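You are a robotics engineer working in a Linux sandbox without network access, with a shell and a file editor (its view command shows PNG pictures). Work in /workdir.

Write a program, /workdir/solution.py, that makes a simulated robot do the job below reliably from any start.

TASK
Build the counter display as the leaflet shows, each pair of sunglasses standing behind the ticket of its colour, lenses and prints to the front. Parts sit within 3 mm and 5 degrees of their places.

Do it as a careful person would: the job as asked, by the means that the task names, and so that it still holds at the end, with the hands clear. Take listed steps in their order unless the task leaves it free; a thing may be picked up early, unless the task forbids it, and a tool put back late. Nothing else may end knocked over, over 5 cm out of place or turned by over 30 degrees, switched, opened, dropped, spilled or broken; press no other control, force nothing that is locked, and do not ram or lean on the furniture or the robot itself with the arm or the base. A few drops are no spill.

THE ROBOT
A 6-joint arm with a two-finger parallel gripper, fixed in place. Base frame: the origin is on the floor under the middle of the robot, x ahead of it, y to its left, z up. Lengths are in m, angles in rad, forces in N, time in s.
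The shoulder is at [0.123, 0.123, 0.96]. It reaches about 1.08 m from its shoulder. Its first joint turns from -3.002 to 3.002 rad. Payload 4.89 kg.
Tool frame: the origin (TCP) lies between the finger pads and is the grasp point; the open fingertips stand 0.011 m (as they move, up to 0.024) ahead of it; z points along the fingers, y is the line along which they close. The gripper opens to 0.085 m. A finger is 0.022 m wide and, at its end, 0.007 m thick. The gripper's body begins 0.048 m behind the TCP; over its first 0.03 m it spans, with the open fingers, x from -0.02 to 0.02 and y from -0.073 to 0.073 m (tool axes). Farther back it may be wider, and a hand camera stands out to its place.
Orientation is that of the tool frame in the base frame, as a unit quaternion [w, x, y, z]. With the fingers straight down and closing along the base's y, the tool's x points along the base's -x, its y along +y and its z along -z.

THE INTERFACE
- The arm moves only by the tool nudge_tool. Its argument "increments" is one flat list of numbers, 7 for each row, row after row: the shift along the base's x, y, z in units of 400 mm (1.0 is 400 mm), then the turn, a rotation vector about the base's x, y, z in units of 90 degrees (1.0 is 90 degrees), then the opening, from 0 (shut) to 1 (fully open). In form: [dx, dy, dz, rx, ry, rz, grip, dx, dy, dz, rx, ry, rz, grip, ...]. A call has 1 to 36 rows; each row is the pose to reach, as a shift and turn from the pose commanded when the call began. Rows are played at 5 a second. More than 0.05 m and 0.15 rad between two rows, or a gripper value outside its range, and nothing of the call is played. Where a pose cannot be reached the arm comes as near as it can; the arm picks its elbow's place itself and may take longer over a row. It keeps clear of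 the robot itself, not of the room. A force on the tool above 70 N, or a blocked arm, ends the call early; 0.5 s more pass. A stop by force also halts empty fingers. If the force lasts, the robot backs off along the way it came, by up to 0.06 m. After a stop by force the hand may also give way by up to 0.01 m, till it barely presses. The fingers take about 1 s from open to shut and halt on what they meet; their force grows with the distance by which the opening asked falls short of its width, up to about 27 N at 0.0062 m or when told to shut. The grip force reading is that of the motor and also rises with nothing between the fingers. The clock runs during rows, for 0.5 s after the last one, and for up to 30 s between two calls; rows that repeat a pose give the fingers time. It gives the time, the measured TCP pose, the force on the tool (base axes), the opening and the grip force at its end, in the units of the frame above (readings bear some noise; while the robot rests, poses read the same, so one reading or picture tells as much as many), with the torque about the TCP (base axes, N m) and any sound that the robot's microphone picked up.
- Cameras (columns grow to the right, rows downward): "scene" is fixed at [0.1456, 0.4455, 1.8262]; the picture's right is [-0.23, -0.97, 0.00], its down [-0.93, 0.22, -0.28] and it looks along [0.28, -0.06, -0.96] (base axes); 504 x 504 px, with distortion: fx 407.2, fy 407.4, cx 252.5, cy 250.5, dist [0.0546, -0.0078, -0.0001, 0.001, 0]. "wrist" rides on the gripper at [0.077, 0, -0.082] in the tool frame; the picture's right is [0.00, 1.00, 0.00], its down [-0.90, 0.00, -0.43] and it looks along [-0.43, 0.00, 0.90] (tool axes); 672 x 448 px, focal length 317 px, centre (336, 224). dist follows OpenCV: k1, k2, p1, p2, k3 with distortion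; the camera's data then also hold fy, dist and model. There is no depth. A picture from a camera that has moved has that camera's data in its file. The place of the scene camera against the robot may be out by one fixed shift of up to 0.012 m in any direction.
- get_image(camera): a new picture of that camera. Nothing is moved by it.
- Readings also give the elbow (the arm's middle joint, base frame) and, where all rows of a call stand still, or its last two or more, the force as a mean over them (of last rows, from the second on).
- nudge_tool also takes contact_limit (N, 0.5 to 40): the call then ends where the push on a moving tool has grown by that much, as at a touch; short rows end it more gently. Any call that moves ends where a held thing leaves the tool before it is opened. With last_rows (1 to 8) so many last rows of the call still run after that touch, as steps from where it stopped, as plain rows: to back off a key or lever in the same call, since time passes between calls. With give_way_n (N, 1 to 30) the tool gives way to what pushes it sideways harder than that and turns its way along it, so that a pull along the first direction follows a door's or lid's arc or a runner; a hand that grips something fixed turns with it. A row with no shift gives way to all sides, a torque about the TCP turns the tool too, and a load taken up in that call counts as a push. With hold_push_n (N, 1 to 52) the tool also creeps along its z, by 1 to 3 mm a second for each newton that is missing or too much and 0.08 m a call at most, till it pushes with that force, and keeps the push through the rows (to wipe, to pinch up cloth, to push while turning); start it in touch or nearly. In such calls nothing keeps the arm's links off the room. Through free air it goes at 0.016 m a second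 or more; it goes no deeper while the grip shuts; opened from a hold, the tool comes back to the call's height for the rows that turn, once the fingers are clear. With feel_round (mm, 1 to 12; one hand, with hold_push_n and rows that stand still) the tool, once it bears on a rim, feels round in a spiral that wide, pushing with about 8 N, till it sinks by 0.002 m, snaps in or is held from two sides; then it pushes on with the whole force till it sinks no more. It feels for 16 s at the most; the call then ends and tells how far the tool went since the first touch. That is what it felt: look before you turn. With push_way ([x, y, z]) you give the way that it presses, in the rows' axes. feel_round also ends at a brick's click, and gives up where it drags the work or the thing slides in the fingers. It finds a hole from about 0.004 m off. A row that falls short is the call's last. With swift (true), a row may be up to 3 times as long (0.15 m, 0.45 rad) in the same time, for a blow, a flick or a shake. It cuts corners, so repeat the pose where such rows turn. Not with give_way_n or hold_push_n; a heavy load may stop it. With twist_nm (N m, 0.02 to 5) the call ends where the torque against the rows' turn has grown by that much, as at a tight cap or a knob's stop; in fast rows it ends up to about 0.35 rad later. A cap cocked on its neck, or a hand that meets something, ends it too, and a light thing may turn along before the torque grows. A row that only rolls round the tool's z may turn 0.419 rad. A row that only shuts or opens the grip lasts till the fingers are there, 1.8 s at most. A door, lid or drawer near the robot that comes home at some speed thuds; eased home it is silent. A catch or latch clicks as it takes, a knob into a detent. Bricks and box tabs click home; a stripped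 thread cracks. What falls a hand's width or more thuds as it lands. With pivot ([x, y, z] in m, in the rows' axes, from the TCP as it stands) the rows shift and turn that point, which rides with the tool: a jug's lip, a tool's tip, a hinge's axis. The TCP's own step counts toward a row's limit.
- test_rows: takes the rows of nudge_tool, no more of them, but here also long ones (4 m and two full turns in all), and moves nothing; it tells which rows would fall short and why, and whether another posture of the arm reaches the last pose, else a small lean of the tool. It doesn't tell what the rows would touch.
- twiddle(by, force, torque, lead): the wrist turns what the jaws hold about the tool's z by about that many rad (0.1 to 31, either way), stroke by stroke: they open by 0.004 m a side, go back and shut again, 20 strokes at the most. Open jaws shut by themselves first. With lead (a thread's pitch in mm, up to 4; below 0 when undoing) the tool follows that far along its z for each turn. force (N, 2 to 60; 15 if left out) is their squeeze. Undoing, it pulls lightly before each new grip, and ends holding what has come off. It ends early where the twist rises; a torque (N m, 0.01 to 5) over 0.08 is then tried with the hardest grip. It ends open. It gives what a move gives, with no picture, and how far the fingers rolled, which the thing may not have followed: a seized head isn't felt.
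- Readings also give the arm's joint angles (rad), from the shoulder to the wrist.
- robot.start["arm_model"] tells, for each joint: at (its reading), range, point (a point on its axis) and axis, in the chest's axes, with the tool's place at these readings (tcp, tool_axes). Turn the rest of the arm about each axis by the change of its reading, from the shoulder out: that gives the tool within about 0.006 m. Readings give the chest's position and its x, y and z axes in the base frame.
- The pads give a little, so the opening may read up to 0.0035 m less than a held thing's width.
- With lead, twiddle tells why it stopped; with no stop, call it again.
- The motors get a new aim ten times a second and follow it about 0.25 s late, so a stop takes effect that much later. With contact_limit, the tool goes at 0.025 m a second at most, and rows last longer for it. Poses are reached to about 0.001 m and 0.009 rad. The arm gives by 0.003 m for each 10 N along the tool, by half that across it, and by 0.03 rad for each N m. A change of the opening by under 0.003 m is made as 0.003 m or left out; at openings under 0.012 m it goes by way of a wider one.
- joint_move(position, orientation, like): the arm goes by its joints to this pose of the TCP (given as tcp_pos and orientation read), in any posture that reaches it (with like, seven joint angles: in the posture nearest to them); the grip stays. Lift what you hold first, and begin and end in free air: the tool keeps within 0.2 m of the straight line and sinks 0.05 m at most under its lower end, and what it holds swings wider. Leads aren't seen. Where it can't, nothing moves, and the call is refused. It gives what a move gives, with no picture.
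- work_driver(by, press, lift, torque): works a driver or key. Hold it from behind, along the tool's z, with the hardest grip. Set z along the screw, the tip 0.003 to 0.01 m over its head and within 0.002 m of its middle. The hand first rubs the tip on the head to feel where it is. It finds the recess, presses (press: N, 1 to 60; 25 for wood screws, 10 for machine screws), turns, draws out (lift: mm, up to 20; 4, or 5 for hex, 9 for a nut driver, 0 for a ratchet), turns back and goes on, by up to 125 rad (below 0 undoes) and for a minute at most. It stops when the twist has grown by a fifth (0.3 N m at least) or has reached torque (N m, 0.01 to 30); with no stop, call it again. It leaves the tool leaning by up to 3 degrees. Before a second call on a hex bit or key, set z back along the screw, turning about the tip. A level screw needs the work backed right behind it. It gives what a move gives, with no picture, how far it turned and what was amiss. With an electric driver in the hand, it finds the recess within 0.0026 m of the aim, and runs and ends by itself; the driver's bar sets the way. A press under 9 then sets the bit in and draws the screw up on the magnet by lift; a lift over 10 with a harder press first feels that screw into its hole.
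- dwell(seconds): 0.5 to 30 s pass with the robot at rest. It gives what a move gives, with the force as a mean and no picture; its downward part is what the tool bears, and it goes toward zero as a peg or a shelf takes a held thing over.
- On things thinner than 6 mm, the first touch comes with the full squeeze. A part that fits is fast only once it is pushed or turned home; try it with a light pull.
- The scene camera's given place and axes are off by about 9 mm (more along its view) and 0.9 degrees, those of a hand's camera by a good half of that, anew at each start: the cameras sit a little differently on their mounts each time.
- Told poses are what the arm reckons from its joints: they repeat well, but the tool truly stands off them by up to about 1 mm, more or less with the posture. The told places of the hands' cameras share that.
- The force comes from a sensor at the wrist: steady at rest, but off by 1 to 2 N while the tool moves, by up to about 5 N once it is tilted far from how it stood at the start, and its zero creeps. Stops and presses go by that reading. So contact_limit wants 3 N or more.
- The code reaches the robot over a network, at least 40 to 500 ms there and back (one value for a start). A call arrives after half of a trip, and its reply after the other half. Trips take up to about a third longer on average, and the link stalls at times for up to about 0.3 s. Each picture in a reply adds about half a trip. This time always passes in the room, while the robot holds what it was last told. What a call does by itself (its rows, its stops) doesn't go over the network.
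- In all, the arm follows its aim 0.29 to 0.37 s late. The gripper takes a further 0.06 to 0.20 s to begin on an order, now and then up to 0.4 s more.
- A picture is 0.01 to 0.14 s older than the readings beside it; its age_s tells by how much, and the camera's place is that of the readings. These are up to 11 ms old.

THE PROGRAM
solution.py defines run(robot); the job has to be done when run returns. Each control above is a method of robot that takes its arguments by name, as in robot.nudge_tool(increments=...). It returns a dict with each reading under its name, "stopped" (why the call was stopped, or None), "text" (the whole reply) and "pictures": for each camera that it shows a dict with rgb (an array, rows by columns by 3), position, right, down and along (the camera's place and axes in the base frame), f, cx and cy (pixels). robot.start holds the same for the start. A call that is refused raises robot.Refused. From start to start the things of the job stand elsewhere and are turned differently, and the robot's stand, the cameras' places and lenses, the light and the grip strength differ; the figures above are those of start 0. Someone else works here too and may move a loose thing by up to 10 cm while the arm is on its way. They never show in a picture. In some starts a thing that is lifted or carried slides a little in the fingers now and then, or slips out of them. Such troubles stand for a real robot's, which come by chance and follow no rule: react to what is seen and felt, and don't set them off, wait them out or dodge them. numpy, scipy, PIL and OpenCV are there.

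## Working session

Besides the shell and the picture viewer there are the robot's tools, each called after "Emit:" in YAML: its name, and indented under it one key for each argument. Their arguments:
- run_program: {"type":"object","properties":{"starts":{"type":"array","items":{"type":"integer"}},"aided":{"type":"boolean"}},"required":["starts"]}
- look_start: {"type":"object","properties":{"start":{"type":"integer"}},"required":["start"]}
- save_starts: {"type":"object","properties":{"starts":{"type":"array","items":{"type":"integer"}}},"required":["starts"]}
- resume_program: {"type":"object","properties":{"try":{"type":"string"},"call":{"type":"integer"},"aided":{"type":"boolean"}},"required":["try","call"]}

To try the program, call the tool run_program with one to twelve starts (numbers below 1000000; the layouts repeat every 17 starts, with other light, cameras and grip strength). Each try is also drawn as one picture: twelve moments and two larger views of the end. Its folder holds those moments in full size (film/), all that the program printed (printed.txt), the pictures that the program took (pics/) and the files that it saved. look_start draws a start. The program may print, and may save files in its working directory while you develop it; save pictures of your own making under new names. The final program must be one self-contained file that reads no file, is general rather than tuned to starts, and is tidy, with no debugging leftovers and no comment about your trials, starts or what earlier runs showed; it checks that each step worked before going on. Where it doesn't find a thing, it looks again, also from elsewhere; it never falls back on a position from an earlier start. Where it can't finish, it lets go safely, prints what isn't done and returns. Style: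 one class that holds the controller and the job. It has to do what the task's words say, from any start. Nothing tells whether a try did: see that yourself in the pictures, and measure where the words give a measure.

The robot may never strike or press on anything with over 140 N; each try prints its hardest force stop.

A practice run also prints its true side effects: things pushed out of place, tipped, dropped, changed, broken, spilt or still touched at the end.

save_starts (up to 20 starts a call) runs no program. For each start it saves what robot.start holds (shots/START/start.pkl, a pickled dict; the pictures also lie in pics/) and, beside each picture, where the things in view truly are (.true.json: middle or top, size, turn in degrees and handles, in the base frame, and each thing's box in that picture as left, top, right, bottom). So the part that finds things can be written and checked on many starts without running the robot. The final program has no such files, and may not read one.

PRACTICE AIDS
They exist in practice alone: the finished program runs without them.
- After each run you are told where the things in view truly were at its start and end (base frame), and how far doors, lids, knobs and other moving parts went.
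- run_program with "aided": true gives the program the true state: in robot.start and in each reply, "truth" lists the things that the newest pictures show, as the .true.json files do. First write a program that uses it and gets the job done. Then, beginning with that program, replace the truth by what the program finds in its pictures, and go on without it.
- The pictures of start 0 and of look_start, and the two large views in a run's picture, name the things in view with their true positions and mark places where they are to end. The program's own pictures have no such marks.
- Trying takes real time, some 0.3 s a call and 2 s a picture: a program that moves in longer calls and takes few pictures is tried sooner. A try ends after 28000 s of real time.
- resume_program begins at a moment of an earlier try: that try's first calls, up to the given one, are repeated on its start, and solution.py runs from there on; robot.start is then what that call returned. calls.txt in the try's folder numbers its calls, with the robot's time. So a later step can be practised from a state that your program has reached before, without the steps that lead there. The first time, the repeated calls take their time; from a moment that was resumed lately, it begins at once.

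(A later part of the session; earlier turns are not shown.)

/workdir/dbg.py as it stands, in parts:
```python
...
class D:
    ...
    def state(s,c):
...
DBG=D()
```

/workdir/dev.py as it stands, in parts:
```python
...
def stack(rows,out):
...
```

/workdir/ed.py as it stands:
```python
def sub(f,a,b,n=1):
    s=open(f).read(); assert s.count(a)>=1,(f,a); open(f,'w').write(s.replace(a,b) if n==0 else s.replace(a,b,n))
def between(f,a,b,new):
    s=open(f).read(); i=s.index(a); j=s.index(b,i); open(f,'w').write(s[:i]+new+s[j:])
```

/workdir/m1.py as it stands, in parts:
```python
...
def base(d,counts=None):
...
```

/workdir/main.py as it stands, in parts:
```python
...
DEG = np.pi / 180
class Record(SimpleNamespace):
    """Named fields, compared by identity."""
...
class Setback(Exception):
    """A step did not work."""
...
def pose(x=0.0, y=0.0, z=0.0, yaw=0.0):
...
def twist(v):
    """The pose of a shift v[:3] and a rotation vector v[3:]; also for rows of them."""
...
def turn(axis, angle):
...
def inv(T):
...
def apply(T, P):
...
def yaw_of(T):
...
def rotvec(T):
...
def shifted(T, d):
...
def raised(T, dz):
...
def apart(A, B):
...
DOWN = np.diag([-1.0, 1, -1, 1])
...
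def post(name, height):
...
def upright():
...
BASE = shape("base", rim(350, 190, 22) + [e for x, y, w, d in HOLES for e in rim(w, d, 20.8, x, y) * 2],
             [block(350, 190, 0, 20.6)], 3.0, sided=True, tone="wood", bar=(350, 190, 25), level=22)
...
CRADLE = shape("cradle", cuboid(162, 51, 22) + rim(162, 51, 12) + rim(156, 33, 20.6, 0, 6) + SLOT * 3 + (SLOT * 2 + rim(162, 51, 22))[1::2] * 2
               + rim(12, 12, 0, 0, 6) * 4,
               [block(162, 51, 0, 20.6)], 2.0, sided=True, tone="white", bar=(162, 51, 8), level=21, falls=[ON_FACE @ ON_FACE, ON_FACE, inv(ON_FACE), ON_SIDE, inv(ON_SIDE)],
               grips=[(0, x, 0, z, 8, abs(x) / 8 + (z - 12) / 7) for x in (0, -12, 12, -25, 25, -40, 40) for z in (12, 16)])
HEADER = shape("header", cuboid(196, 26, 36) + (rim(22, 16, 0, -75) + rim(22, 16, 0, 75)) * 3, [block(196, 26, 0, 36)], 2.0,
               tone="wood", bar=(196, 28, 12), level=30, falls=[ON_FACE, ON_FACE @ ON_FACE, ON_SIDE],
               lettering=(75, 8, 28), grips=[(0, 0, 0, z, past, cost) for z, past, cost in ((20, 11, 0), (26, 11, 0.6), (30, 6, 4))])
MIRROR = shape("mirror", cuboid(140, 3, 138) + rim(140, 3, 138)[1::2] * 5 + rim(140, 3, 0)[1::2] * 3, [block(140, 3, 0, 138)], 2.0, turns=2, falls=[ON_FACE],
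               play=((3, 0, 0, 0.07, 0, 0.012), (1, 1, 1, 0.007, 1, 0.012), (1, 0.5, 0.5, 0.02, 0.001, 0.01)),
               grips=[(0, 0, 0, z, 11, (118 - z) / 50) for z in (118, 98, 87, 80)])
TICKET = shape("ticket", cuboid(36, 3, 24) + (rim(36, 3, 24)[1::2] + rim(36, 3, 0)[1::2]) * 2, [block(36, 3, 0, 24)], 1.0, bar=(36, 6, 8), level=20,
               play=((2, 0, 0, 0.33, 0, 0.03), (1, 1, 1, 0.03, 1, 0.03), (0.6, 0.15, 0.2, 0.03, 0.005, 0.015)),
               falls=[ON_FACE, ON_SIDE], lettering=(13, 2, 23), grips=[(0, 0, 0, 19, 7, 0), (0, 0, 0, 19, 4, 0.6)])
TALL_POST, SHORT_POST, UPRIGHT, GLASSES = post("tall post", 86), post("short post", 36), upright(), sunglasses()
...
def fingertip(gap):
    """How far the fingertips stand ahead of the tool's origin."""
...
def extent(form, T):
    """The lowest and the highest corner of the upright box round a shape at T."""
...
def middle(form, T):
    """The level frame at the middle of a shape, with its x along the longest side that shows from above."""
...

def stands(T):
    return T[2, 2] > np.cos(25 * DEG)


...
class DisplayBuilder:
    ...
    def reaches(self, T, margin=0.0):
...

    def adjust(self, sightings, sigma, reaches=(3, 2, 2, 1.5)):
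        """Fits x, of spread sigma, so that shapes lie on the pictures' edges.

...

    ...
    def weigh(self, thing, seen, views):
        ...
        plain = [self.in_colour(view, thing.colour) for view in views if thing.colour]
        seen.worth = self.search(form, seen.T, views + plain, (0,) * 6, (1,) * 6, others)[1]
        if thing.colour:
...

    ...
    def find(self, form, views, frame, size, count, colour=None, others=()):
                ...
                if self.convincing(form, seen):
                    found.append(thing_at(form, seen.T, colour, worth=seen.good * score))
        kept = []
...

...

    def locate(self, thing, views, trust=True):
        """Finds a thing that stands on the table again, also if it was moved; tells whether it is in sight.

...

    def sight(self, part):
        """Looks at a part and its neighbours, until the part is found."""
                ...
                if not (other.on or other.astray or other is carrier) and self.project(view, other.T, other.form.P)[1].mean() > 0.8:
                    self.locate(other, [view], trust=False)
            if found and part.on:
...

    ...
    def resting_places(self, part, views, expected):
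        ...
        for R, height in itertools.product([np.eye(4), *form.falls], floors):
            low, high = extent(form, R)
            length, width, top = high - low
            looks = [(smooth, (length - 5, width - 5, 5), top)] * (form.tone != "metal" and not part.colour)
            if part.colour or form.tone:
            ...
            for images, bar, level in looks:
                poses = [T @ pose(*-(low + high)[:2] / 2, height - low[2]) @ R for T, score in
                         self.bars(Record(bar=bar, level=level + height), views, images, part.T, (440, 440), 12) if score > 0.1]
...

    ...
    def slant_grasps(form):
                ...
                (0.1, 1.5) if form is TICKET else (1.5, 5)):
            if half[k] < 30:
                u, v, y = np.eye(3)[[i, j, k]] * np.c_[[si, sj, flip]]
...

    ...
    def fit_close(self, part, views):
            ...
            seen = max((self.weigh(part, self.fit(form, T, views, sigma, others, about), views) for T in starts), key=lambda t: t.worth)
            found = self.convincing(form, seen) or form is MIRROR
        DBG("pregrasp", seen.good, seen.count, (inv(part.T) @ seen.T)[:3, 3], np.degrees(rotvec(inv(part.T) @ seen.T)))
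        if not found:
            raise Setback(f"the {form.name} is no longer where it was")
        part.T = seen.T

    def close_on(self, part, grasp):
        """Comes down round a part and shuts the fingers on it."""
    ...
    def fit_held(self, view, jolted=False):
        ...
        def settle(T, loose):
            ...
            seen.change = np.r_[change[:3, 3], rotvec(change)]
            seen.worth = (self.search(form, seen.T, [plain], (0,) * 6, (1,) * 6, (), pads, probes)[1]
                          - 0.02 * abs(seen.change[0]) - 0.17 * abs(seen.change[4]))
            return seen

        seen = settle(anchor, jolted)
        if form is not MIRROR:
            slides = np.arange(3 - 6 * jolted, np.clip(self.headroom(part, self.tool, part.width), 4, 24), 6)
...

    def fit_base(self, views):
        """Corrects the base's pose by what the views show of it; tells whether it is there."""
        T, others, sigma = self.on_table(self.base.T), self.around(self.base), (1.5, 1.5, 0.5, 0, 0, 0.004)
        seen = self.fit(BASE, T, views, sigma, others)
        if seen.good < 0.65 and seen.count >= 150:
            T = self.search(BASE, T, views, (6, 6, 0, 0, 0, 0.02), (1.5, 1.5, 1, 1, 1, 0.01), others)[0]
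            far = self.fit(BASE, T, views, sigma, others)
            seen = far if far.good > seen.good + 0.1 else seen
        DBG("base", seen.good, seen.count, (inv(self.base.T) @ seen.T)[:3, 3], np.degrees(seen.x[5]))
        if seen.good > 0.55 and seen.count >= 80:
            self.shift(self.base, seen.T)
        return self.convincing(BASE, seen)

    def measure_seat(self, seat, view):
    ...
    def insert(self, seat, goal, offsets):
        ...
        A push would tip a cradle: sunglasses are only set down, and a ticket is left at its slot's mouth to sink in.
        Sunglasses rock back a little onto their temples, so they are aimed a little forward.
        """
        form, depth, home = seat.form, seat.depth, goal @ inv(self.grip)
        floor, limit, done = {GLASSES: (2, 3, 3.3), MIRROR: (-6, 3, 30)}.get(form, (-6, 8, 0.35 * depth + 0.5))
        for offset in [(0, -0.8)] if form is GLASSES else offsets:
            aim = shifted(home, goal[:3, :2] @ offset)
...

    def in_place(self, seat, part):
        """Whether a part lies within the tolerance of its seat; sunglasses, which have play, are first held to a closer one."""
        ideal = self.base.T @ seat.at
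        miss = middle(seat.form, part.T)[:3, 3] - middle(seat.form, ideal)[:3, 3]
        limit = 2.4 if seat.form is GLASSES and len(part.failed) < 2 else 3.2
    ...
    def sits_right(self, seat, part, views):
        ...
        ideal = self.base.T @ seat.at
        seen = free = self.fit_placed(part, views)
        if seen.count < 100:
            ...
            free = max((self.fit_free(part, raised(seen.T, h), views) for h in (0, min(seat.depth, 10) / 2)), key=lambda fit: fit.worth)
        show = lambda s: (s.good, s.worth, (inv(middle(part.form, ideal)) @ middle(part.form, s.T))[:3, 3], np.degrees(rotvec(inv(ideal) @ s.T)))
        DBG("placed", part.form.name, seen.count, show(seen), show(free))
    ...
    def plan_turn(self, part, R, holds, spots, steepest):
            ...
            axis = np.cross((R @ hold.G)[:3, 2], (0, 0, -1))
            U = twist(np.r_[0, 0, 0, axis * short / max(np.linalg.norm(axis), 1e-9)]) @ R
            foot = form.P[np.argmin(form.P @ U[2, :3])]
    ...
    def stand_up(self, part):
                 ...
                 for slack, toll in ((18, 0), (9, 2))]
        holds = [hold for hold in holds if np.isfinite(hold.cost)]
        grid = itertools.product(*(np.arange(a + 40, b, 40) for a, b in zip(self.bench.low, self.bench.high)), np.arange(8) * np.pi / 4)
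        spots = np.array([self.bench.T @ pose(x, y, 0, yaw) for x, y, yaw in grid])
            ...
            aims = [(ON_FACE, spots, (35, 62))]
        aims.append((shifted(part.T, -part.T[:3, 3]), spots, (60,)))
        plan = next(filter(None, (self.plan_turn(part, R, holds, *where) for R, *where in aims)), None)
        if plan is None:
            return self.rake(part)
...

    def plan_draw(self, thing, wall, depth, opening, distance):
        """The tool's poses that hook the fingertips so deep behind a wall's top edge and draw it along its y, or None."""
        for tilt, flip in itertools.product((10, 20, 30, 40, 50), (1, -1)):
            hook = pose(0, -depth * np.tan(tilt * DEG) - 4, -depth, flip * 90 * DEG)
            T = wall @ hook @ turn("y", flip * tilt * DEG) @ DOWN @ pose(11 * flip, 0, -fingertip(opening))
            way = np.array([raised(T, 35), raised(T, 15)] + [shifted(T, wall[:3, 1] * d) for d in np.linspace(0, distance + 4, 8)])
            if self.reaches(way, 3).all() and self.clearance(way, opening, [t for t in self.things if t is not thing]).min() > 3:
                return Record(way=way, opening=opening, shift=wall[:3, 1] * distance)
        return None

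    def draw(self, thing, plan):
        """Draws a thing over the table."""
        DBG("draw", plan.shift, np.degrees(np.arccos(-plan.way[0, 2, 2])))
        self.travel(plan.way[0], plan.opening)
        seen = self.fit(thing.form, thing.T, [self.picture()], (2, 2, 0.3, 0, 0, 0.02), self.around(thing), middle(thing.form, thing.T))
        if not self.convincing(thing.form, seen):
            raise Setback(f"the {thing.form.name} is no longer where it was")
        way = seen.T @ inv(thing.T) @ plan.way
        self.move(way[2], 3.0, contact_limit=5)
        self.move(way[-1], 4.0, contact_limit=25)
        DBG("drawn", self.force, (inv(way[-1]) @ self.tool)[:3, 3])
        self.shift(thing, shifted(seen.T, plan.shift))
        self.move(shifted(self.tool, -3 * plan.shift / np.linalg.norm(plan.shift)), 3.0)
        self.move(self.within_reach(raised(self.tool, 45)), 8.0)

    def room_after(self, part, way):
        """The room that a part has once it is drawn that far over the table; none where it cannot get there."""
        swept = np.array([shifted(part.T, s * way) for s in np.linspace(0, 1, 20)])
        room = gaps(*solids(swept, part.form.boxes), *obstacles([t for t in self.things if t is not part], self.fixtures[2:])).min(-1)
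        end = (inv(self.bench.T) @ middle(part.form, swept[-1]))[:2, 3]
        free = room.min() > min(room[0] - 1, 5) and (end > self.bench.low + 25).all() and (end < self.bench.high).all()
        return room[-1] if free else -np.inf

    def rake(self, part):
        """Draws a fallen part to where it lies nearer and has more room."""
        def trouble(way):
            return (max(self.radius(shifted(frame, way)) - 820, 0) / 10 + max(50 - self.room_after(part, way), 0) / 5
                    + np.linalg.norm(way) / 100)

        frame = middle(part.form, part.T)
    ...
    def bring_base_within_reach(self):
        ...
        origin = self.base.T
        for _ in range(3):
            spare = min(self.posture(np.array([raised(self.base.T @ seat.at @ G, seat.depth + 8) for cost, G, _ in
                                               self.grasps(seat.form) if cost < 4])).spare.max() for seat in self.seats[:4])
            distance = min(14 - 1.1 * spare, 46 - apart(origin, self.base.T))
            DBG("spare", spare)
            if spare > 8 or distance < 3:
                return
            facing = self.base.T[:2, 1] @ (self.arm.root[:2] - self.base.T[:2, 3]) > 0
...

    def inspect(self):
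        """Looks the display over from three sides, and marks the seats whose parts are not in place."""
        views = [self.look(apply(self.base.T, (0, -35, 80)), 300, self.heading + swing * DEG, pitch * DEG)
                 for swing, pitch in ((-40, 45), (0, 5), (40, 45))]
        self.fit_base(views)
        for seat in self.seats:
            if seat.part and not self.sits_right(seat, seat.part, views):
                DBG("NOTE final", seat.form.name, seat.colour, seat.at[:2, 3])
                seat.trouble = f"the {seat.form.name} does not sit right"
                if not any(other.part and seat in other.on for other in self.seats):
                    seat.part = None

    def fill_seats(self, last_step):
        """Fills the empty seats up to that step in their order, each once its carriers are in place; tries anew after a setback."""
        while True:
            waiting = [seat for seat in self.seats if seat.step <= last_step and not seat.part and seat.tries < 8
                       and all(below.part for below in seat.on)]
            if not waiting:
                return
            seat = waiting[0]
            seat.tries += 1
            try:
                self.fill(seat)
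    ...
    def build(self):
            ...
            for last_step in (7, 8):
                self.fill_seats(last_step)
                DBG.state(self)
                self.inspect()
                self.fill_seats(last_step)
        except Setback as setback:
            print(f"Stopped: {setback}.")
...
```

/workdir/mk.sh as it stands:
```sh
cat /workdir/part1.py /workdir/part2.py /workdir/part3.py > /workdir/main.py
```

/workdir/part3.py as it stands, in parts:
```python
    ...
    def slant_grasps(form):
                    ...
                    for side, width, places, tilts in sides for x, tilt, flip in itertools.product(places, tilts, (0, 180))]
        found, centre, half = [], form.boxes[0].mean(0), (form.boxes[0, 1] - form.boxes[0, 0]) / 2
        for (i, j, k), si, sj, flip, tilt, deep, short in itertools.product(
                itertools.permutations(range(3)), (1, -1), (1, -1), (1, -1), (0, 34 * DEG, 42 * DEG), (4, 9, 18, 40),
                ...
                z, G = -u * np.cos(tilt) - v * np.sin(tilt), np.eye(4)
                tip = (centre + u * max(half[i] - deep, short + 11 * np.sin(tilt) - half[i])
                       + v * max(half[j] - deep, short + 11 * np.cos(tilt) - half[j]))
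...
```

```bash
cd /workdir; for r in 81 82 83 85 86 88; do echo $r; grep "placed cradle" runs/039_start$r/dbg.txt | tail -4 | cut -d')' -f1 | cut -c1-90; done; python3 - <<'EOF'
import glob,collections,numpy as np,re
S=collections.defaultdict(list)
for d in sorted(glob.glob('runs/03*')):
    try: lines=open(d+'/dbg.txt').read().splitlines()
    except: continue
    for l in lines:
        w=l.split()
        if len(w)>3 and w[1]=='placed':
            g=[float(x) for x in re.findall(r'\((\d\.\d+) ',l)];S[w[2]].append(max(g))
for k,v in S.items(): v=np.sort(v);print(k,len(v),v[:16],'med',np.median(v))
EOF
```

```text
81
#742 placed cradle 1452 (0.88 0.72 [-0.21 -0.86 0.58] [2.06 0.03 -0.32]
#742 placed cradle 1644 (0.83 0.71 [-0.56 0.57 0.83] [0.79 -0.06 -0.73]
#742 placed cradle 1744 (0.80 0.67 [-0.16 -0.08 0.81] [0.54 0.06 -0.07]
#742 placed cradle 1486 (0.86 0.70 [0.43 0.31 0.83] [0.40 -0.18 -0.02]
82
#549 placed cradle 1547 (0.86 0.76 [-0.18 0.34 0.16] [2.49 0.17 -0.01]
#549 placed cradle 1570 (0.87 0.74 [-0.01 -0.02 0.12] [0.94 -0.03 -0.11]
#549 placed cradle 1746 (0.90 0.67 [0.27 0.67 0.32] [0.41 0.22 0.04]
#549 placed cradle 1526 (0.91 0.73 [-0.12 0.39 0.28] [0.57 -0.07 -0.05]
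83
#640 placed cradle 955 (0.83 0.64 [-0.12 0.64 0.96] [0.77 0.02 0.02]
#646 placed cradle 1649 (0.82 0.65 [-0.12 -1.70 0.78] [3.18 0.03 -0.10]
#646 placed cradle 1684 (0.75 0.65 [0.54 0.09 1.18] [1.21 0.18 -0.01]
#646 placed cradle 1492 (0.74 0.68 [-0.40 0.35 1.02] [1.14 -0.03 0.04]
85
#657 placed cradle 1612 (0.91 0.72 [0.05 -1.53 0.32] [3.35 0.08 -0.15]
#657 placed cradle 1613 (0.86 0.72 [0.01 0.52 0.33] [0.88 0.13 -0.42]
#657 placed cradle 1759 (0.86 0.69 [-0.21 0.22 0.24] [1.75 0.03 -0.00]
#657 placed cradle 1512 (0.87 0.72 [0.17 0.45 0.25] [1.09 -0.07 0.27]
86
#555 placed cradle 1593 (0.70 0.66 [0.04 -2.04 0.01] [2.17 -0.02 0.02]
#555 placed cradle 1601 (0.81 0.72 [-0.31 0.83 0.17] [0.38 0.30 0.04]
#555 placed cradle 1704 (0.76 0.69 [0.14 -0.01 0.50] [0.29 -0.01 0.02]
#555 placed cradle 1465 (0.75 0.72 [-0.29 0.47 0.80] [0.65 0.04 0.46]
88
#639 placed cradle 1478 (0.88 0.74 [-0.34 -0.69 0.22] [1.55 0.08 0.01]
#639 placed cradle 1596 (0.80 0.71 [-0.97 0.00 0.44] [0.67 0.03 0.01]
#639 placed cradle 1738 (0.84 0.68 [-0.54 0.27 0.48] [1.38 0.07 0.21]
#639 placed cradle 1510 (0.87 0.72 [-0.25 0.47 0.67] [0.72 -0.09 0.24]
cradle 403 [0.22 0.55 0.56 0.6  0.6  0.6  0.61 0.63 0.66 0.67 0.67 0.68 0.68 0.68
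 0.69 0.69] med 0.85
sunglasses 156 [0.43 0.47 0.48 0.52 0.54 0.54 0.54 0.55 0.56 0.57 0.57 0.57 0.58 0.59
 0.59 0.61] med 0.75
upright 120 [0.53 0.57 0.6  0.61 0.67 0.67 0.69 0.69 0.71 0.71 0.71 0.71 0.72 0.72
 0.72 0.72] med 0.845
mirror 20 [0.65 0.67 0.71 0.72 0.72 0.75 0.76 0.78 0.8  0.82 0.83 0.83 0.85 0.85
 0.88 0.88] med 0.825
header 57 [0.65 0.65 0.67 0.67 0.68 0.71 0.73 0.74 0.75 0.76 0.77 0.77 0.77 0.77
 0.78 0.79] med 0.86
tall 118 [0.56 0.6  0.68 0.69 0.71 0.72 0.73 0.74 0.75 0.75 0.76 0.77 0.77 0.78
 0.78 0.78] med 0.89
short 40 [0.64 0.67 0.68 0.7  0.75 0.8  0.8  0.81 0.85 0.87 0.87 0.87 0.88 0.88
 0.89 0.89] med 0.9
ticket 229 [0.   0.51 0.52 0.55 0.57 0.58 0.59 0.59 0.59 0.62 0.63 0.63 0.63 0.64
 0.64 0.64] med 0.83
```

```bash
cd /workdir; cat > b1.py <<'EOF'
from viz import *
c,V,F,L=load('runs/039_start81',{391,394,392,393,390})
print(V.keys())
B=[f for f in F if f['n']==394 and f['form']=='base']
ims=[]
for f in B:
    print(f['good'],f['count'],f['views'])
    ims.append([overlay(c,V[n],[(BASE,f['T'],[Record(form=FORMS[a],T=T) for a,T in f['others']])],1.2) for n in f['views']])
stack(ims,'v/a.png')
EOF
python3 b1.py; ls st | wc -l
```

```text
dict_keys([392, 394])
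0.5043103448275862 232 [392, 394]
0.7298850574712644 174 [392, 394]
22
```

View /workdir/v/a.png

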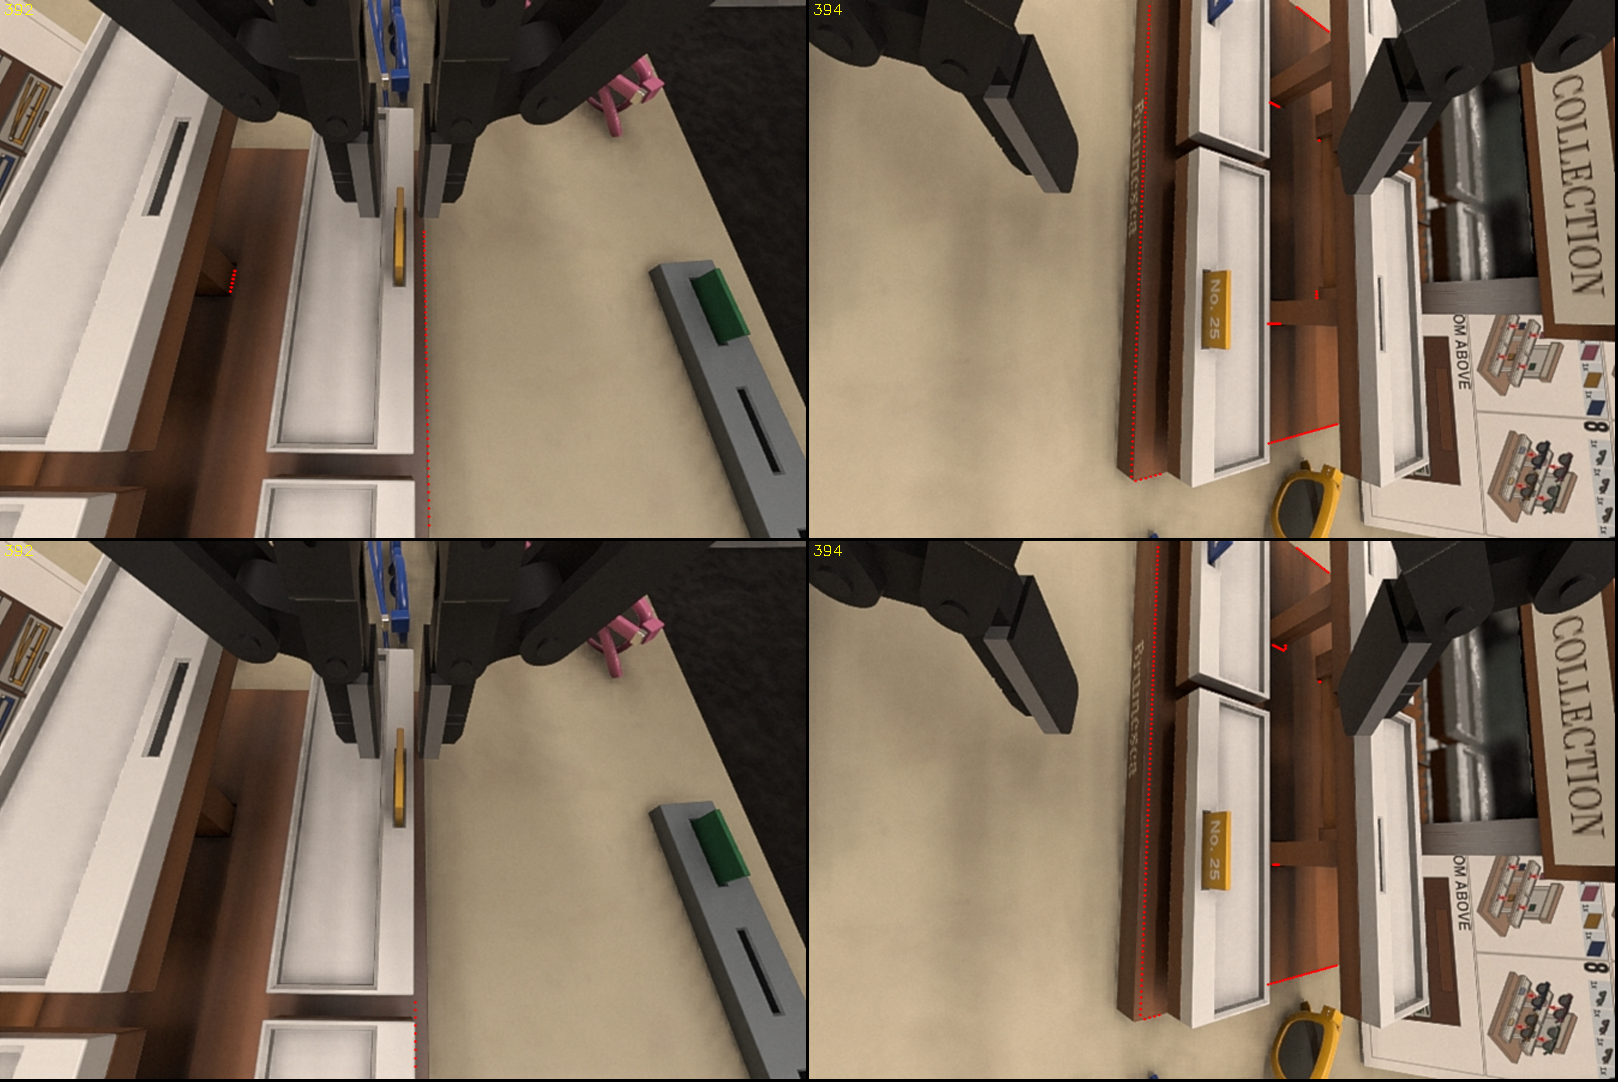

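```bash
cd /workdir; for i in 1 2 3; do cp part$i.py p${i}_v10.py; done; cat > e2.py <<'EOF'
from ed import *
P='part3.py'
# base arbitration
between(P,'    def fit_base(self, views):','        DBG("base", seen.good','''    def fit_base(self, views):
        """Corrects the base's pose by what the views show of it and of the parts on it; tells whether it is there."""
        def support(fit):
            return sum(self.support(t.form, fit.T @ inv(self.base.T) @ t.T, views, self.around(t))
                       for t in self.things if self.base in (t, t.on))

        T, others, sigma = self.on_table(self.base.T), self.around(self.base), (1.5, 1.5, 0.5, 0, 0, 0.004)
        seen = self.fit(BASE, T, views, sigma, others)
        if seen.good < 0.65 and seen.count >= 150:
            T = self.search(BASE, T, views, (6, 6, 0, 0, 0, 0.02), (1.5, 1.5, 1, 1, 1, 0.01), others)[0]
            far = self.fit(BASE, T, views, sigma, others)
            seen = far if far.good > seen.good + 0.1 and support(far) > support(seen) else seen
''')
sub('part2.py','''    def adjust(self, sightings''','''    def support(self, form, T, views, others=(), about=None, probes=()):
        """How well the views' edges bear out a shape at T."""
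        return self.search(form, T, views, (0,) * 6, (1,) * 6, others, about, probes)[1]

    def adjust(self, sightings''')
sub('part2.py','self.search(form, seen.T, views + plain, (0,) * 6, (1,) * 6, others)[1]','self.support(form, seen.T, views + plain, others)')
sub(P,'''            seen.worth = (self.search(form, seen.T, [plain], (0,) * 6, (1,) * 6, (), pads, probes)[1]
                          - 0.02 * abs(seen.change[0]) - 0.17 * abs(seen.change[4]))
            return seen

        seen = settle(anchor, jolted)
''','''            seen.worth = self.support(form, seen.T, [plain], (), pads, probes) - 0.02 * abs(seen.change[0]) - 0.17 * abs(seen.change[4])
            return seen

        seen = settle(anchor, False)
        if jolted:
            shaken = settle(anchor, True)
            if shaken.good > seen.good + 0.03:
                seen, part.anchor = shaken, inv(self.tool) @ shaken.T
''')
# locate
between(P,'    def locate(self, thing','    def sight(self, part):','''    def locate(self, thing, views, sought=True):
        """Finds a thing that stands on the table again, also if it was moved; tells whether it is in sight.

        One that was moved along its length still fits half well at its old place, so the one that is sought has to fit closely.
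        Sunglasses that were moved may have toppled, and need a closer look.
        """
        form, others = thing.form, self.around(thing)
        seen = self.refine(form, self.on_table(thing.T), views, thing.colour, others, 4.0)
        there = self.convincing(form, seen)
        if not there or sought and seen.good < 0.72 or apart(seen.T, thing.T) > 10:
            found = self.find(form, views, thing.T, np.add(form.bar[0], (260, 260)), 1, thing.colour, [t for t in others if t.on is not thing])
            for match in found:
                if not there or match.good > seen.good + 0.05 and apart(match.T, seen.T) > 4:
                    DBG("moved?", form.name, thing.colour, seen.good, seen.count, match.good, apart(match.T, thing.T))
                    self.shift(thing, match.T @ pose(yaw=np.pi * (not form.sided and match.T[:2, 0] @ thing.T[:2, 0] < 0)))
                    thing.astray = form is GLASSES
                    return True
        if there and (sought or apart(seen.T, thing.T) > 4):
            self.shift(thing, seen.T)
        return there

''')
sub(P,'self.locate(other, [view], trust=False)','self.locate(other, [view], sought=False)')
sub('part2.py','worth=seen.good * score))','good=seen.good, worth=seen.good * score))')
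sub(P,'''            found = self.convincing(form, seen) or form is MIRROR
        DBG("pregrasp"''','''            found = self.convincing(form, seen) and (seen.good > 0.6 or part.on or not stands(part.T))
        DBG("pregrasp"''')
sub(P,'''        if not found:
            raise Setback(f"the {form.name} is no longer where it was")
        part.T = seen.T
''','''        if not found:
            part.astray |= form is GLASSES
            raise Setback(f"the {form.name} is no longer where it was")
        part.T = seen.T
''')
# glasses aim
sub(P,'''        Sunglasses rock back a little onto their temples, so they are aimed a little forward.
''','''        Sunglasses are aimed a little to the back, which keeps their weight over the post.
''')
sub(P,'[(0, -0.8)] if form is GLASSES','[(0, 0.3)] if form is GLASSES')
# judged on the cradle
between(P,'    def in_place(self, seat, part):','        miss = middle(seat.form, part.T)','''    def proper(self, seat):
        """The pose that a seat has on its cradle, or else on the base."""
        for below in seat.on:
            if below.form is CRADLE and below.part:
                return below.part.T @ inv(below.at) @ seat.at
        return self.base.T @ seat.at

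    def in_place(self, seat, part):
        """Whether a part lies within the tolerance of its seat; sunglasses, which have play, are first held to a closer one."""
        ideal = self.proper(seat)
''')
sub(P,'''        ideal = self.base.T @ seat.at
        seen = free = self.fit_placed(part, views)''','''        seen = free = self.fit_placed(part, views)''')
sub(P,'''        show = lambda s: (s.good, s.worth, (inv(middle(part.form, ideal)) @ middle(part.form, s.T))[:3, 3], np.degrees(rotvec(inv(ideal) @ s.T)))''',
'''        show = lambda s, ideal=self.proper(seat): (s.good, s.worth, (inv(middle(part.form, ideal)) @ middle(part.form, s.T))[:3, 3], np.degrees(rotvec(inv(ideal) @ s.T)))''')
# push back
between(P,'    def plan_draw(self','    def room_after(','''    def plan_draw(self, thing, wall, depth, opening, distance):
        """The tool's poses that hook the fingertips so deep behind a wall's top edge and draw it along its y, or None."""
        for tilt, flip in itertools.product((10, 20, 30, 40, 50, -5, -20), (1, -1)):
            hook = pose(0, -depth * max(np.tan(tilt * DEG), 0) - 4, -depth, flip * 90 * DEG)
            T = wall @ hook @ turn("y", flip * tilt * DEG) @ DOWN @ pose(11 * flip, 0, -fingertip(opening))
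            way = np.array([raised(T, 35), raised(T, 15)] + [shifted(T, wall[:3, 1] * d) for d in np.linspace(0, distance + 4, 8)])
            others = [t for t in self.things if t is not thing]
            if self.reaches(way, 3).all() and self.clearance(way, opening, others).min() > 3:
                return Record(way=way, opening=opening, shift=wall[:3, 1] * distance)
        return None

    def draw(self, thing, plan, pace=4.0, force=25):
        """Draws a thing along with the fingertips."""
        DBG("draw", plan.shift, np.degrees(np.arccos(-plan.way[0, 2, 2])))
        self.travel(plan.way[0], plan.opening)
        seen = self.fit(thing.form, thing.T, [self.picture()], (2, 2, 0.3, 0, 0, 0.02), self.around(thing), middle(thing.form, thing.T))
        if not self.convincing(thing.form, seen):
            raise Setback(f"the {thing.form.name} is no longer where it was")
        way = seen.T @ inv(thing.T) @ plan.way
        self.move(way[2], 3.0, contact_limit=5)
        self.move(way[-1], pace, contact_limit=force)
        DBG("drawn", self.force, (inv(way[-1]) @ self.tool)[:3, 3])
        self.move(shifted(self.tool, -7 * plan.shift / np.linalg.norm(plan.shift) * (pace < 2) - 3 * plan.shift / np.linalg.norm(plan.shift) * (pace >= 2)), min(pace, 3.0))
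        self.move(self.within_reach(raised(self.tool, 45)), 8.0)
        self.shift(thing, shifted(seen.T, plan.shift))

    def set_upright(self, seat):
        """Pushes a cradle that has tipped forward back by its front, with a finger on each side of its ticket."""
        cradle = seat.part
        plan = self.plan_draw(cradle, pose(*apply(cradle.T, (0, -25.5, 22)), yaw_of(self.base.T)), 6, 60.0, 3.5)
        if plan:
            self.draw(cradle, plan, 1.0, 3)
            back = self.base.T @ seat.at @ inv(shifted(cradle.T, -plan.shift))
            cradle.T = self.base.T @ seat.at
            for above in self.seats:
                if above.part and seat in above.on:
                    above.part.T = back @ above.part.T

''')
sub(P,'''        self.move(shifted(self.tool, -7 * plan.shift / np.linalg.norm(plan.shift) * (pace < 2) - 3 * plan.shift / np.linalg.norm(plan.shift) * (pace >= 2)), min(pace, 3.0))
''','''        self.move(shifted(self.tool, -4 * plan.shift / np.linalg.norm(plan.shift)), pace)
''')
between(P,'    def inspect(self):','    def fill_seats(','''    def inspect(self):
        """Looks the display over from three sides; tells whether it was in order.

        It empties the seats whose parts are out of place and carry nothing, and sets tipped cradles upright.
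        """
        views = [self.look(apply(self.base.T, (0, -35, 80)), 300, self.heading + swing * DEG, pitch * DEG)
                 for swing, pitch in ((-40, 45), (0, 5), (40, 45))]
        self.fit_base(views)
        filled = [seat for seat in self.seats if seat.part]
        for seat in filled:
            seat.trouble = None if self.sits_right(seat, seat.part, views) else f"the {seat.form.name} does not sit right"
            if seat.trouble: DBG("NOTE final", seat.form.name, seat.colour, seat.at[:2, 3])
        wrong = [seat for seat in filled if seat.trouble and not any(seat in other.on for other in filled)]
        tipped = [seat for seat in filled if seat.form is CRADLE and rotvec(inv(self.base.T) @ seat.part.T)[0] > 1.8 * DEG]
        for seat in tipped:
            with contextlib.suppress(Setback):
                self.set_upright(seat)
        for seat in wrong:
            seat.part = None
        return not wrong and not tipped

''')
sub(P,'''                self.fill_seats(last_step)
                DBG.state(self)
                self.inspect()
                self.fill_seats(last_step)
''','''                for _ in range(3):
                    self.fill_seats(last_step)
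                    DBG.state(self)
                    if self.inspect():
                        break
                self.fill_seats(last_step)
''')
# stand_up fallback
sub('part1.py','''def stands(T):''','''def resting(form, R):
    """The pose in which a shape, turned by R, rests on the origin."""
    low, high = extent(form, R)
    return shifted(R, -np.r_[(low + high)[:2] / 2, low[2]])


def stands(T):''')
sub(P,'''                poses = [T @ pose(*-(low + high)[:2] / 2, height - low[2]) @ R for T, score in''','''                poses = [T @ raised(resting(form, R), height) for T, score in''')
sub(P,'''            low, high = extent(form, R)
            length, width, top = high - low
''','''            length, width, top = np.ptp(extent(form, R), axis=0)
''')
sub(P,'''            low, high = extent(form, R)
            rest = pose(*-(low + high)[:2] / 2, -low[2]) @ R
''','''            rest = resting(form, R)
''')
sub(P,'''        holds = [hold for hold in holds if np.isfinite(hold.cost)]
        grid''','''        grid''')
sub(P,'''        aims.append((shifted(part.T, -part.T[:3, 3]), spots, (60,)))
        plan = next(filter(None, (self.plan_turn(part, R, holds, *where) for R, *where in aims)), None)
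''','''        usable = [hold for hold in holds if np.isfinite(hold.cost)]
        plan = next(filter(None, (self.plan_turn(part, R, usable, *where) for R, *where in aims)), None)
        if usable and not plan:
            wanted = min(holds, key=lambda hold: (aims[0][0] @ hold.G)[2, 2])
            hands = spots @ raised(resting(part.form, part.T), 10) @ wanted.G
            room = self.clearance(hands, wanted.opening, [t for t in self.things if t is not part])
            plan = self.plan_turn(part, part.T, usable, spots[self.reaches(hands, 40) & (room > 12) & (apart(spots, part.T) > 50)], (60,))
''')
sub(P,'            if half[k] < 30:','            if form.size[k] == 2 * half[k] < 60:')
sub(P,'''            U = twist(np.r_[0, 0, 0, axis * short''','''            U = twist(np.r_[0, 0, 0, axis * short''')
EOF
python3 e2.py; sh mk.sh; python3 -c "
from main import *
for f in (UPRIGHT,TALL_POST,SHORT_POST,TICKET,CRADLE,HEADER,MIRROR): print(f.name,f.size,f.boxes[0,1]-f.boxes[0,0],sorted({g[2] for g in DisplayBuilder.slant_grasps(f)}))"; ls st | wc -l; cat r2a.txt r2b.txt
```

```text
upright [ 20.  14. 166.] [ 20.    3.4 166. ] [np.float64(20.0)]
tall post [16.  16.  94.6] [16. 16. 86.] [np.float64(16.0)]
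short post [16.  16.  44.6] [16. 16. 36.] [np.float64(16.0)]
ticket [36.  3. 24.] [36.  3. 24.] [np.float64(3.0), np.float64(24.0), np.float64(36.0)]
cradle [162.   51.   20.6] [162.   51.   20.6] [np.float64(20.6), np.float64(51.0)]
header [196.  26.  36.] [196.  26.  36.] [np.float64(26.0), np.float64(36.0)]
mirror [140.   3. 138.] [140.   3. 138.] [np.float64(3.0)]
33
```

```bash
cd /workdir; cat > e3.py <<'EOF'
from ed import *
P='part3.py'
sub(P,'''            back = self.base.T @ seat.at @ inv(shifted(cradle.T, -plan.shift))
            cradle.T = self.base.T @ seat.at
            for above in self.seats:
                if above.part and seat in above.on:
                    above.part.T = back @ above.part.T
''','''            for other in self.seats:
                if other.part and seat in (other, *other.on):
                    other.part.T = self.base.T @ other.at
''')
sub(P,'''        found, centre, half = [], form.boxes[0].mean(0), (form.boxes[0, 1] - form.boxes[0, 0]) / 2
''','''        found, half = [], np.r_[form.size[:2], form.boxes[0, 1, 2]] / 2
''')
sub(P,'tip = (centre + u * max','tip = (half * (0, 0, 1) + u * max')
EOF
python3 e3.py; sh mk.sh; cat > u2.py <<'EOF'
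from q1 import *
import glob,time
for d in ('039_start85','039_start83','039_start86','039_start87'):
    f=max(glob.glob('runs/%s/state[0-9]*.pkl'%d),key=lambda s:int(s.split('state')[1][:-4]));c=restore(f);print(f)
    for seat in c.seats:
        if seat.form is CRADLE and seat.part:
            plan=c.plan_draw(seat.part,pose(*apply(seat.part.T,(0,-25.5,22)),yaw_of(c.base.T)),6,60.,3.5)
            print(seat.at[:2,3],plan and ((inv(c.base.T)@plan.way[2])[:3,2],c.clearance(plan.way,60,[t for t in c.things if t is not seat.part]).min()))
c=restore('runs/039_start83/state235.pkl');part=[t for t in c.things if t.form is SHORT_POST and t.astray][0]
class Stop(Exception): pass
def pick(p,h): raise Stop
c.pick=pick;dbg.DBG.echo=True;t=time.time()
try: c.stand_up(part)
except Stop: print(time.time()-t)
EOF
python3 u2.py
```

```text
runs/039_start85/state657.pkl
[-85. -62.] (array([ 0.  ,  0.09, -1.  ]), np.float64(7.79749870300293))
[ 85. -62.] (array([ 0.  ,  0.09, -1.  ]), np.float64(9.617891311645508))
[-85.  10.] (array([ 0.  ,  0.09, -1.  ]), np.float64(6.351839065551758))
[85. 10.] (array([ 0.  ,  0.09, -1.  ]), np.float64(7.519603729248047))
runs/039_start83/state646.pkl
[-85. -62.] (array([-0.  ,  0.09, -1.  ]), np.float64(8.50412368774414))
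[-85.  10.] (array([-0.  ,  0.09, -1.  ]), np.float64(6.209871292114258))
[85. 10.] (array([-0.  ,  0.09, -1.  ]), np.float64(10.22555923461914))
runs/039_start86/state555.pkl
[-85. -62.] (array([-0.  ,  0.09, -1.  ]), np.float64(5.443239212036133))
[ 85. -62.] (array([-0.  ,  0.09, -1.  ]), np.float64(7.881292343139648))
[-85.  10.] (array([-0.  ,  0.09, -1.  ]), np.float64(7.557973861694336))
[85. 10.] (array([-0.  ,  0.09, -1.  ]), np.float64(8.02824592590332))
runs/039_start87/state550.pkl
[-85. -62.] (array([ 0.  ,  0.09, -1.  ]), np.float64(8.716588973999023))
[ 85. -62.] (array([ 0.  ,  0.09, -1.  ]), np.float64(8.153213500976562))
[-85.  10.] (array([ 0.  ,  0.09, -1.  ]), np.float64(7.557781219482422))
[85. 10.] (array([ 0.  ,  0.09, -1.  ]), np.float64(7.878599166870117))
#0 NOTE stand up 10.0 [-1.00 0.00 0.00] [538.0 -200.1] [[1.00 0.00 0.00] [-23.4 0.00 9.00]]
3.92624568939209
```

```bash
cd /workdir; ls runs/039_start85/ | grep state | tr '\n' ' '; echo "[dict(state='039_start85/state651'),dict(state='039_start83/state235',seats=[7]),dict(state='039_start86/state445',seats=[16])]" > resume.txt; ls st | wc -l
```

```text
state.pkl state111.pkl state141.pkl state163.pkl state185.pkl state210.pkl state234.pkl state258.pkl state281.pkl state306.pkl state33.pkl state330.pkl state355.pkl state381.pkl state408.pkl state421.pkl state463.pkl state486.pkl state492.pkl state517.pkl state538.pkl state576.pkl state58.pkl state598.pkl state625.pkl state651.pkl state657.pkl state83.pkl 38
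```

Emit:
resume_program:
  try: "039_start85"
  call: 651
  aided: true

```text
start 85: the program ran to its end; ended at 1479 s after 40 calls; force stops 0; side effects: none; picture: runs/040_start85/film.png
truly, at the start (base frame, m): display base middle [0.502, 0.635, 0.751], turned -46.0 degrees; short post middle [0.904, 0.444, 0.763], turned 64.0 degrees; display cradle middle [0.144, 0.652, 0.751], turned 128.0 degrees; blue ticket middle [0.368, 0.41, 0.757], turned -52.0 degrees; blue sunglasses middle [0.699, 0.359, 0.764], turned -47.0 degrees; short post middle [0.495, 0.35, 0.763], turned 111.0 degrees; display cradle middle [0.191, 0.722, 0.751], turned -44.0 degrees; yellow ticket middle [0.331, 0.457, 0.757], turned -52.0 degrees; yellow sunglasses middle [0.725, 0.447, 0.764], turned -24.0 degrees; tall post middle [0.77, 0.206, 0.794], turned -39.0 degrees; display cradle middle [0.264, 0.787, 0.751], turned -45.0 degrees; pink ticket middle [0.294, 0.504, 0.757], turned -52.0 degrees; pink sunglasses middle [0.595, 0.216, 0.764], turned 106.0 degrees; tall post middle [0.802, 0.244, 0.794], turned -39.0 degrees; display cradle middle [0.377, 0.88, 0.751], turned 63.0 degrees; green ticket middle [0.405, 0.363, 0.757], turned -52.0 degrees
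truly, at the end (base frame, m): display base middle [0.502, 0.635, 0.751], turned -46.0 degrees; display cradle middle [0.518, 0.532, 0.793], turned -46.0 degrees; blue ticket middle [0.385, 0.639, 0.809], turned -45.0 degrees; blue sunglasses middle [0.405, 0.658, 0.822], turned -47.0 degrees; display cradle middle [0.569, 0.582, 0.843], turned -45.0 degrees; yellow ticket middle [0.504, 0.518, 0.809], turned -46.0 degrees; yellow sunglasses middle [0.524, 0.535, 0.822], turned -46.0 degrees; tall post middle [0.454, 0.707, 0.794], turned -45.0 degrees; display cradle middle [0.399, 0.653, 0.793], turned -46.0 degrees; pink ticket middle [0.436, 0.69, 0.859], turned -46.0 degrees; pink sunglasses middle [0.454, 0.707, 0.872], turned -47.0 degrees; tall post middle [0.573, 0.586, 0.794], turned 45.0 degrees; display cradle middle [0.45, 0.703, 0.843], turned -46.0 degrees; green ticket middle [0.555, 0.568, 0.859], turned -45.0 degrees; green sunglasses middle [0.573, 0.586, 0.872], turned -45.0 degrees; grooved upright middle [0.503, 0.741, 0.829], turned 134.0 degrees
```

Emit:
resume_program:
  try: "039_start83"
  call: 235
  aided: true

```text
start 83: the program ran to its end; ended at 741 s after 71 calls; force stops 0; side effects: none; picture: runs/041_start83/film.png
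truly, at the start (base frame, m): display base middle [0.45, 0.611, 0.751], turned -46.0 degrees; short post middle [0.822, 0.22, 0.763], turned -115.0 degrees; display cradle middle [0.081, 0.673, 0.751], turned -43.0 degrees; blue ticket middle [0.3, 0.418, 0.757], turned -48.0 degrees; blue sunglasses middle [0.577, 0.363, 0.764], turned -41.0 degrees; short post middle [0.483, 0.387, 0.763], turned -14.0 degrees; display cradle middle [0.128, 0.738, 0.751], turned -44.0 degrees; yellow ticket middle [0.26, 0.463, 0.757], turned -48.0 degrees; yellow sunglasses middle [0.676, 0.391, 0.764], turned -53.0 degrees; tall post middle [0.686, 0.229, 0.794], turned -47.0 degrees; display cradle middle [0.203, 0.784, 0.751], turned -52.0 degrees; pink ticket middle [0.22, 0.508, 0.757], turned -48.0 degrees; pink sunglasses middle [0.528, 0.238, 0.764], turned -37.0 degrees; tall post middle [0.723, 0.263, 0.794], turned -47.0 degrees; display cradle middle [0.321, 0.974, 0.751], turned -133.0 degrees; green ticket middle [0.34, 0.374, 0.757], turned -48.0 degrees
truly, at the end (base frame, m): display base middle [0.45, 0.611, 0.751], turned -46.0 degrees; short post middle [0.469, 0.512, 0.769], turned -46.0 degrees; display cradle middle [0.081, 0.673, 0.751], turned -43.0 degrees; blue sunglasses middle [0.577, 0.363, 0.764], turned -41.0 degrees; short post middle [0.351, 0.634, 0.769], turned -46.0 degrees; display cradle middle [0.128, 0.738, 0.751], turned -44.0 degrees; yellow sunglasses middle [0.676, 0.391, 0.764], turned -53.0 degrees; tall post middle [0.403, 0.683, 0.794], turned -46.0 degrees; display cradle middle [0.203, 0.784, 0.751], turned -52.0 degrees; pink ticket middle [0.22, 0.508, 0.757], turned -48.0 degrees; pink sunglasses middle [0.528, 0.238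, 0.764], turned -37.0 degrees; tall post middle [0.521, 0.562, 0.794], turned 44.0 degrees; display cradle middle [0.321, 0.974, 0.751], turned -133.0 degrees; green ticket middle [0.34, 0.374, 0.757], turned -48.0 degrees; green sunglasses middle [0.544, 0.306, 0.764], turned -40.0 degrees; grooved upright middle [0.451, 0.717, 0.829], turned 134.0 degrees
```

Emit:
resume_program:
  try: "039_start86"
  call: 449
  aided: true

```text
start 86: the program ran to its end; ended at 1103 s after 62 calls; force stops 0; side effects: none; picture: runs/042_start86/film.png
truly, at the start (base frame, m): display base middle [0.661, 0.541, 0.751], turned -48.0 degrees; short post middle [0.916, 0.009, 0.763], turned -103.0 degrees; display cradle middle [0.294, 0.584, 0.751], turned 142.0 degrees; blue ticket middle [0.557, 0.323, 0.757], turned -38.0 degrees; blue sunglasses middle [0.861, 0.281, 0.764], turned -44.0 degrees; short post middle [0.83, 0.162, 0.763], turned -104.0 degrees; display cradle middle [0.349, 0.692, 0.751], turned -41.0 degrees; yellow ticket middle [0.51, 0.36, 0.757], turned -38.0 degrees; yellow sunglasses middle [0.944, 0.339, 0.764], turned -15.0 degrees; tall post middle [0.897, 0.12, 0.794], turned -42.0 degrees; display cradle middle [0.462, 0.748, 0.751], turned -55.0 degrees; pink ticket middle [0.463, 0.397, 0.757], turned -38.0 degrees; pink sunglasses middle [0.677, 0.16, 0.764], turned -47.0 degrees; tall post middle [0.93, 0.157, 0.794], turned -42.0 degrees; display cradle middle [0.478, 0.928, 0.751], turned -32.0 degrees; green ticket middle [0.604, 0.286, 0.757], turned -38.0 degrees
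truly, at the end (base frame, m): display base middle [0.639, 0.522, 0.751], turned -48.0 degrees; display cradle middle [0.589, 0.592, 0.843], turned -48.0 degrees; blue sunglasses middle [0.826, 0.326, 0.764], turned -45.0 degrees; display cradle middle [0.651, 0.418, 0.793], turned -48.0 degrees; yellow ticket middle [0.636, 0.405, 0.809], turned -48.0 degrees; yellow sunglasses middle [0.944, 0.339, 0.764], turned -15.0 degrees; display cradle middle [0.537, 0.544, 0.793], turned -48.0 degrees; pink ticket middle [0.575, 0.578, 0.859], turned -48.0 degrees; pink sunglasses middle [0.677, 0.16, 0.764], turned -47.0 degrees; tall post middle [0.708, 0.47, 0.794], turned 42.0 degrees; display cradle middle [0.704, 0.466, 0.843], turned -47.0 degrees; green ticket middle [0.69, 0.453, 0.859], turned -47.0 degrees; green sunglasses middle [0.762, 0.25, 0.764], turned -16.0 degrees; grooved upright middle [0.643, 0.627, 0.829], turned -48.0 degrees; grooved upright middle [0.744, 0.516, 0.829], turned -47.0 degrees; acrylic mirror middle [0.694, 0.572, 0.831], turned -48.0 degrees
```

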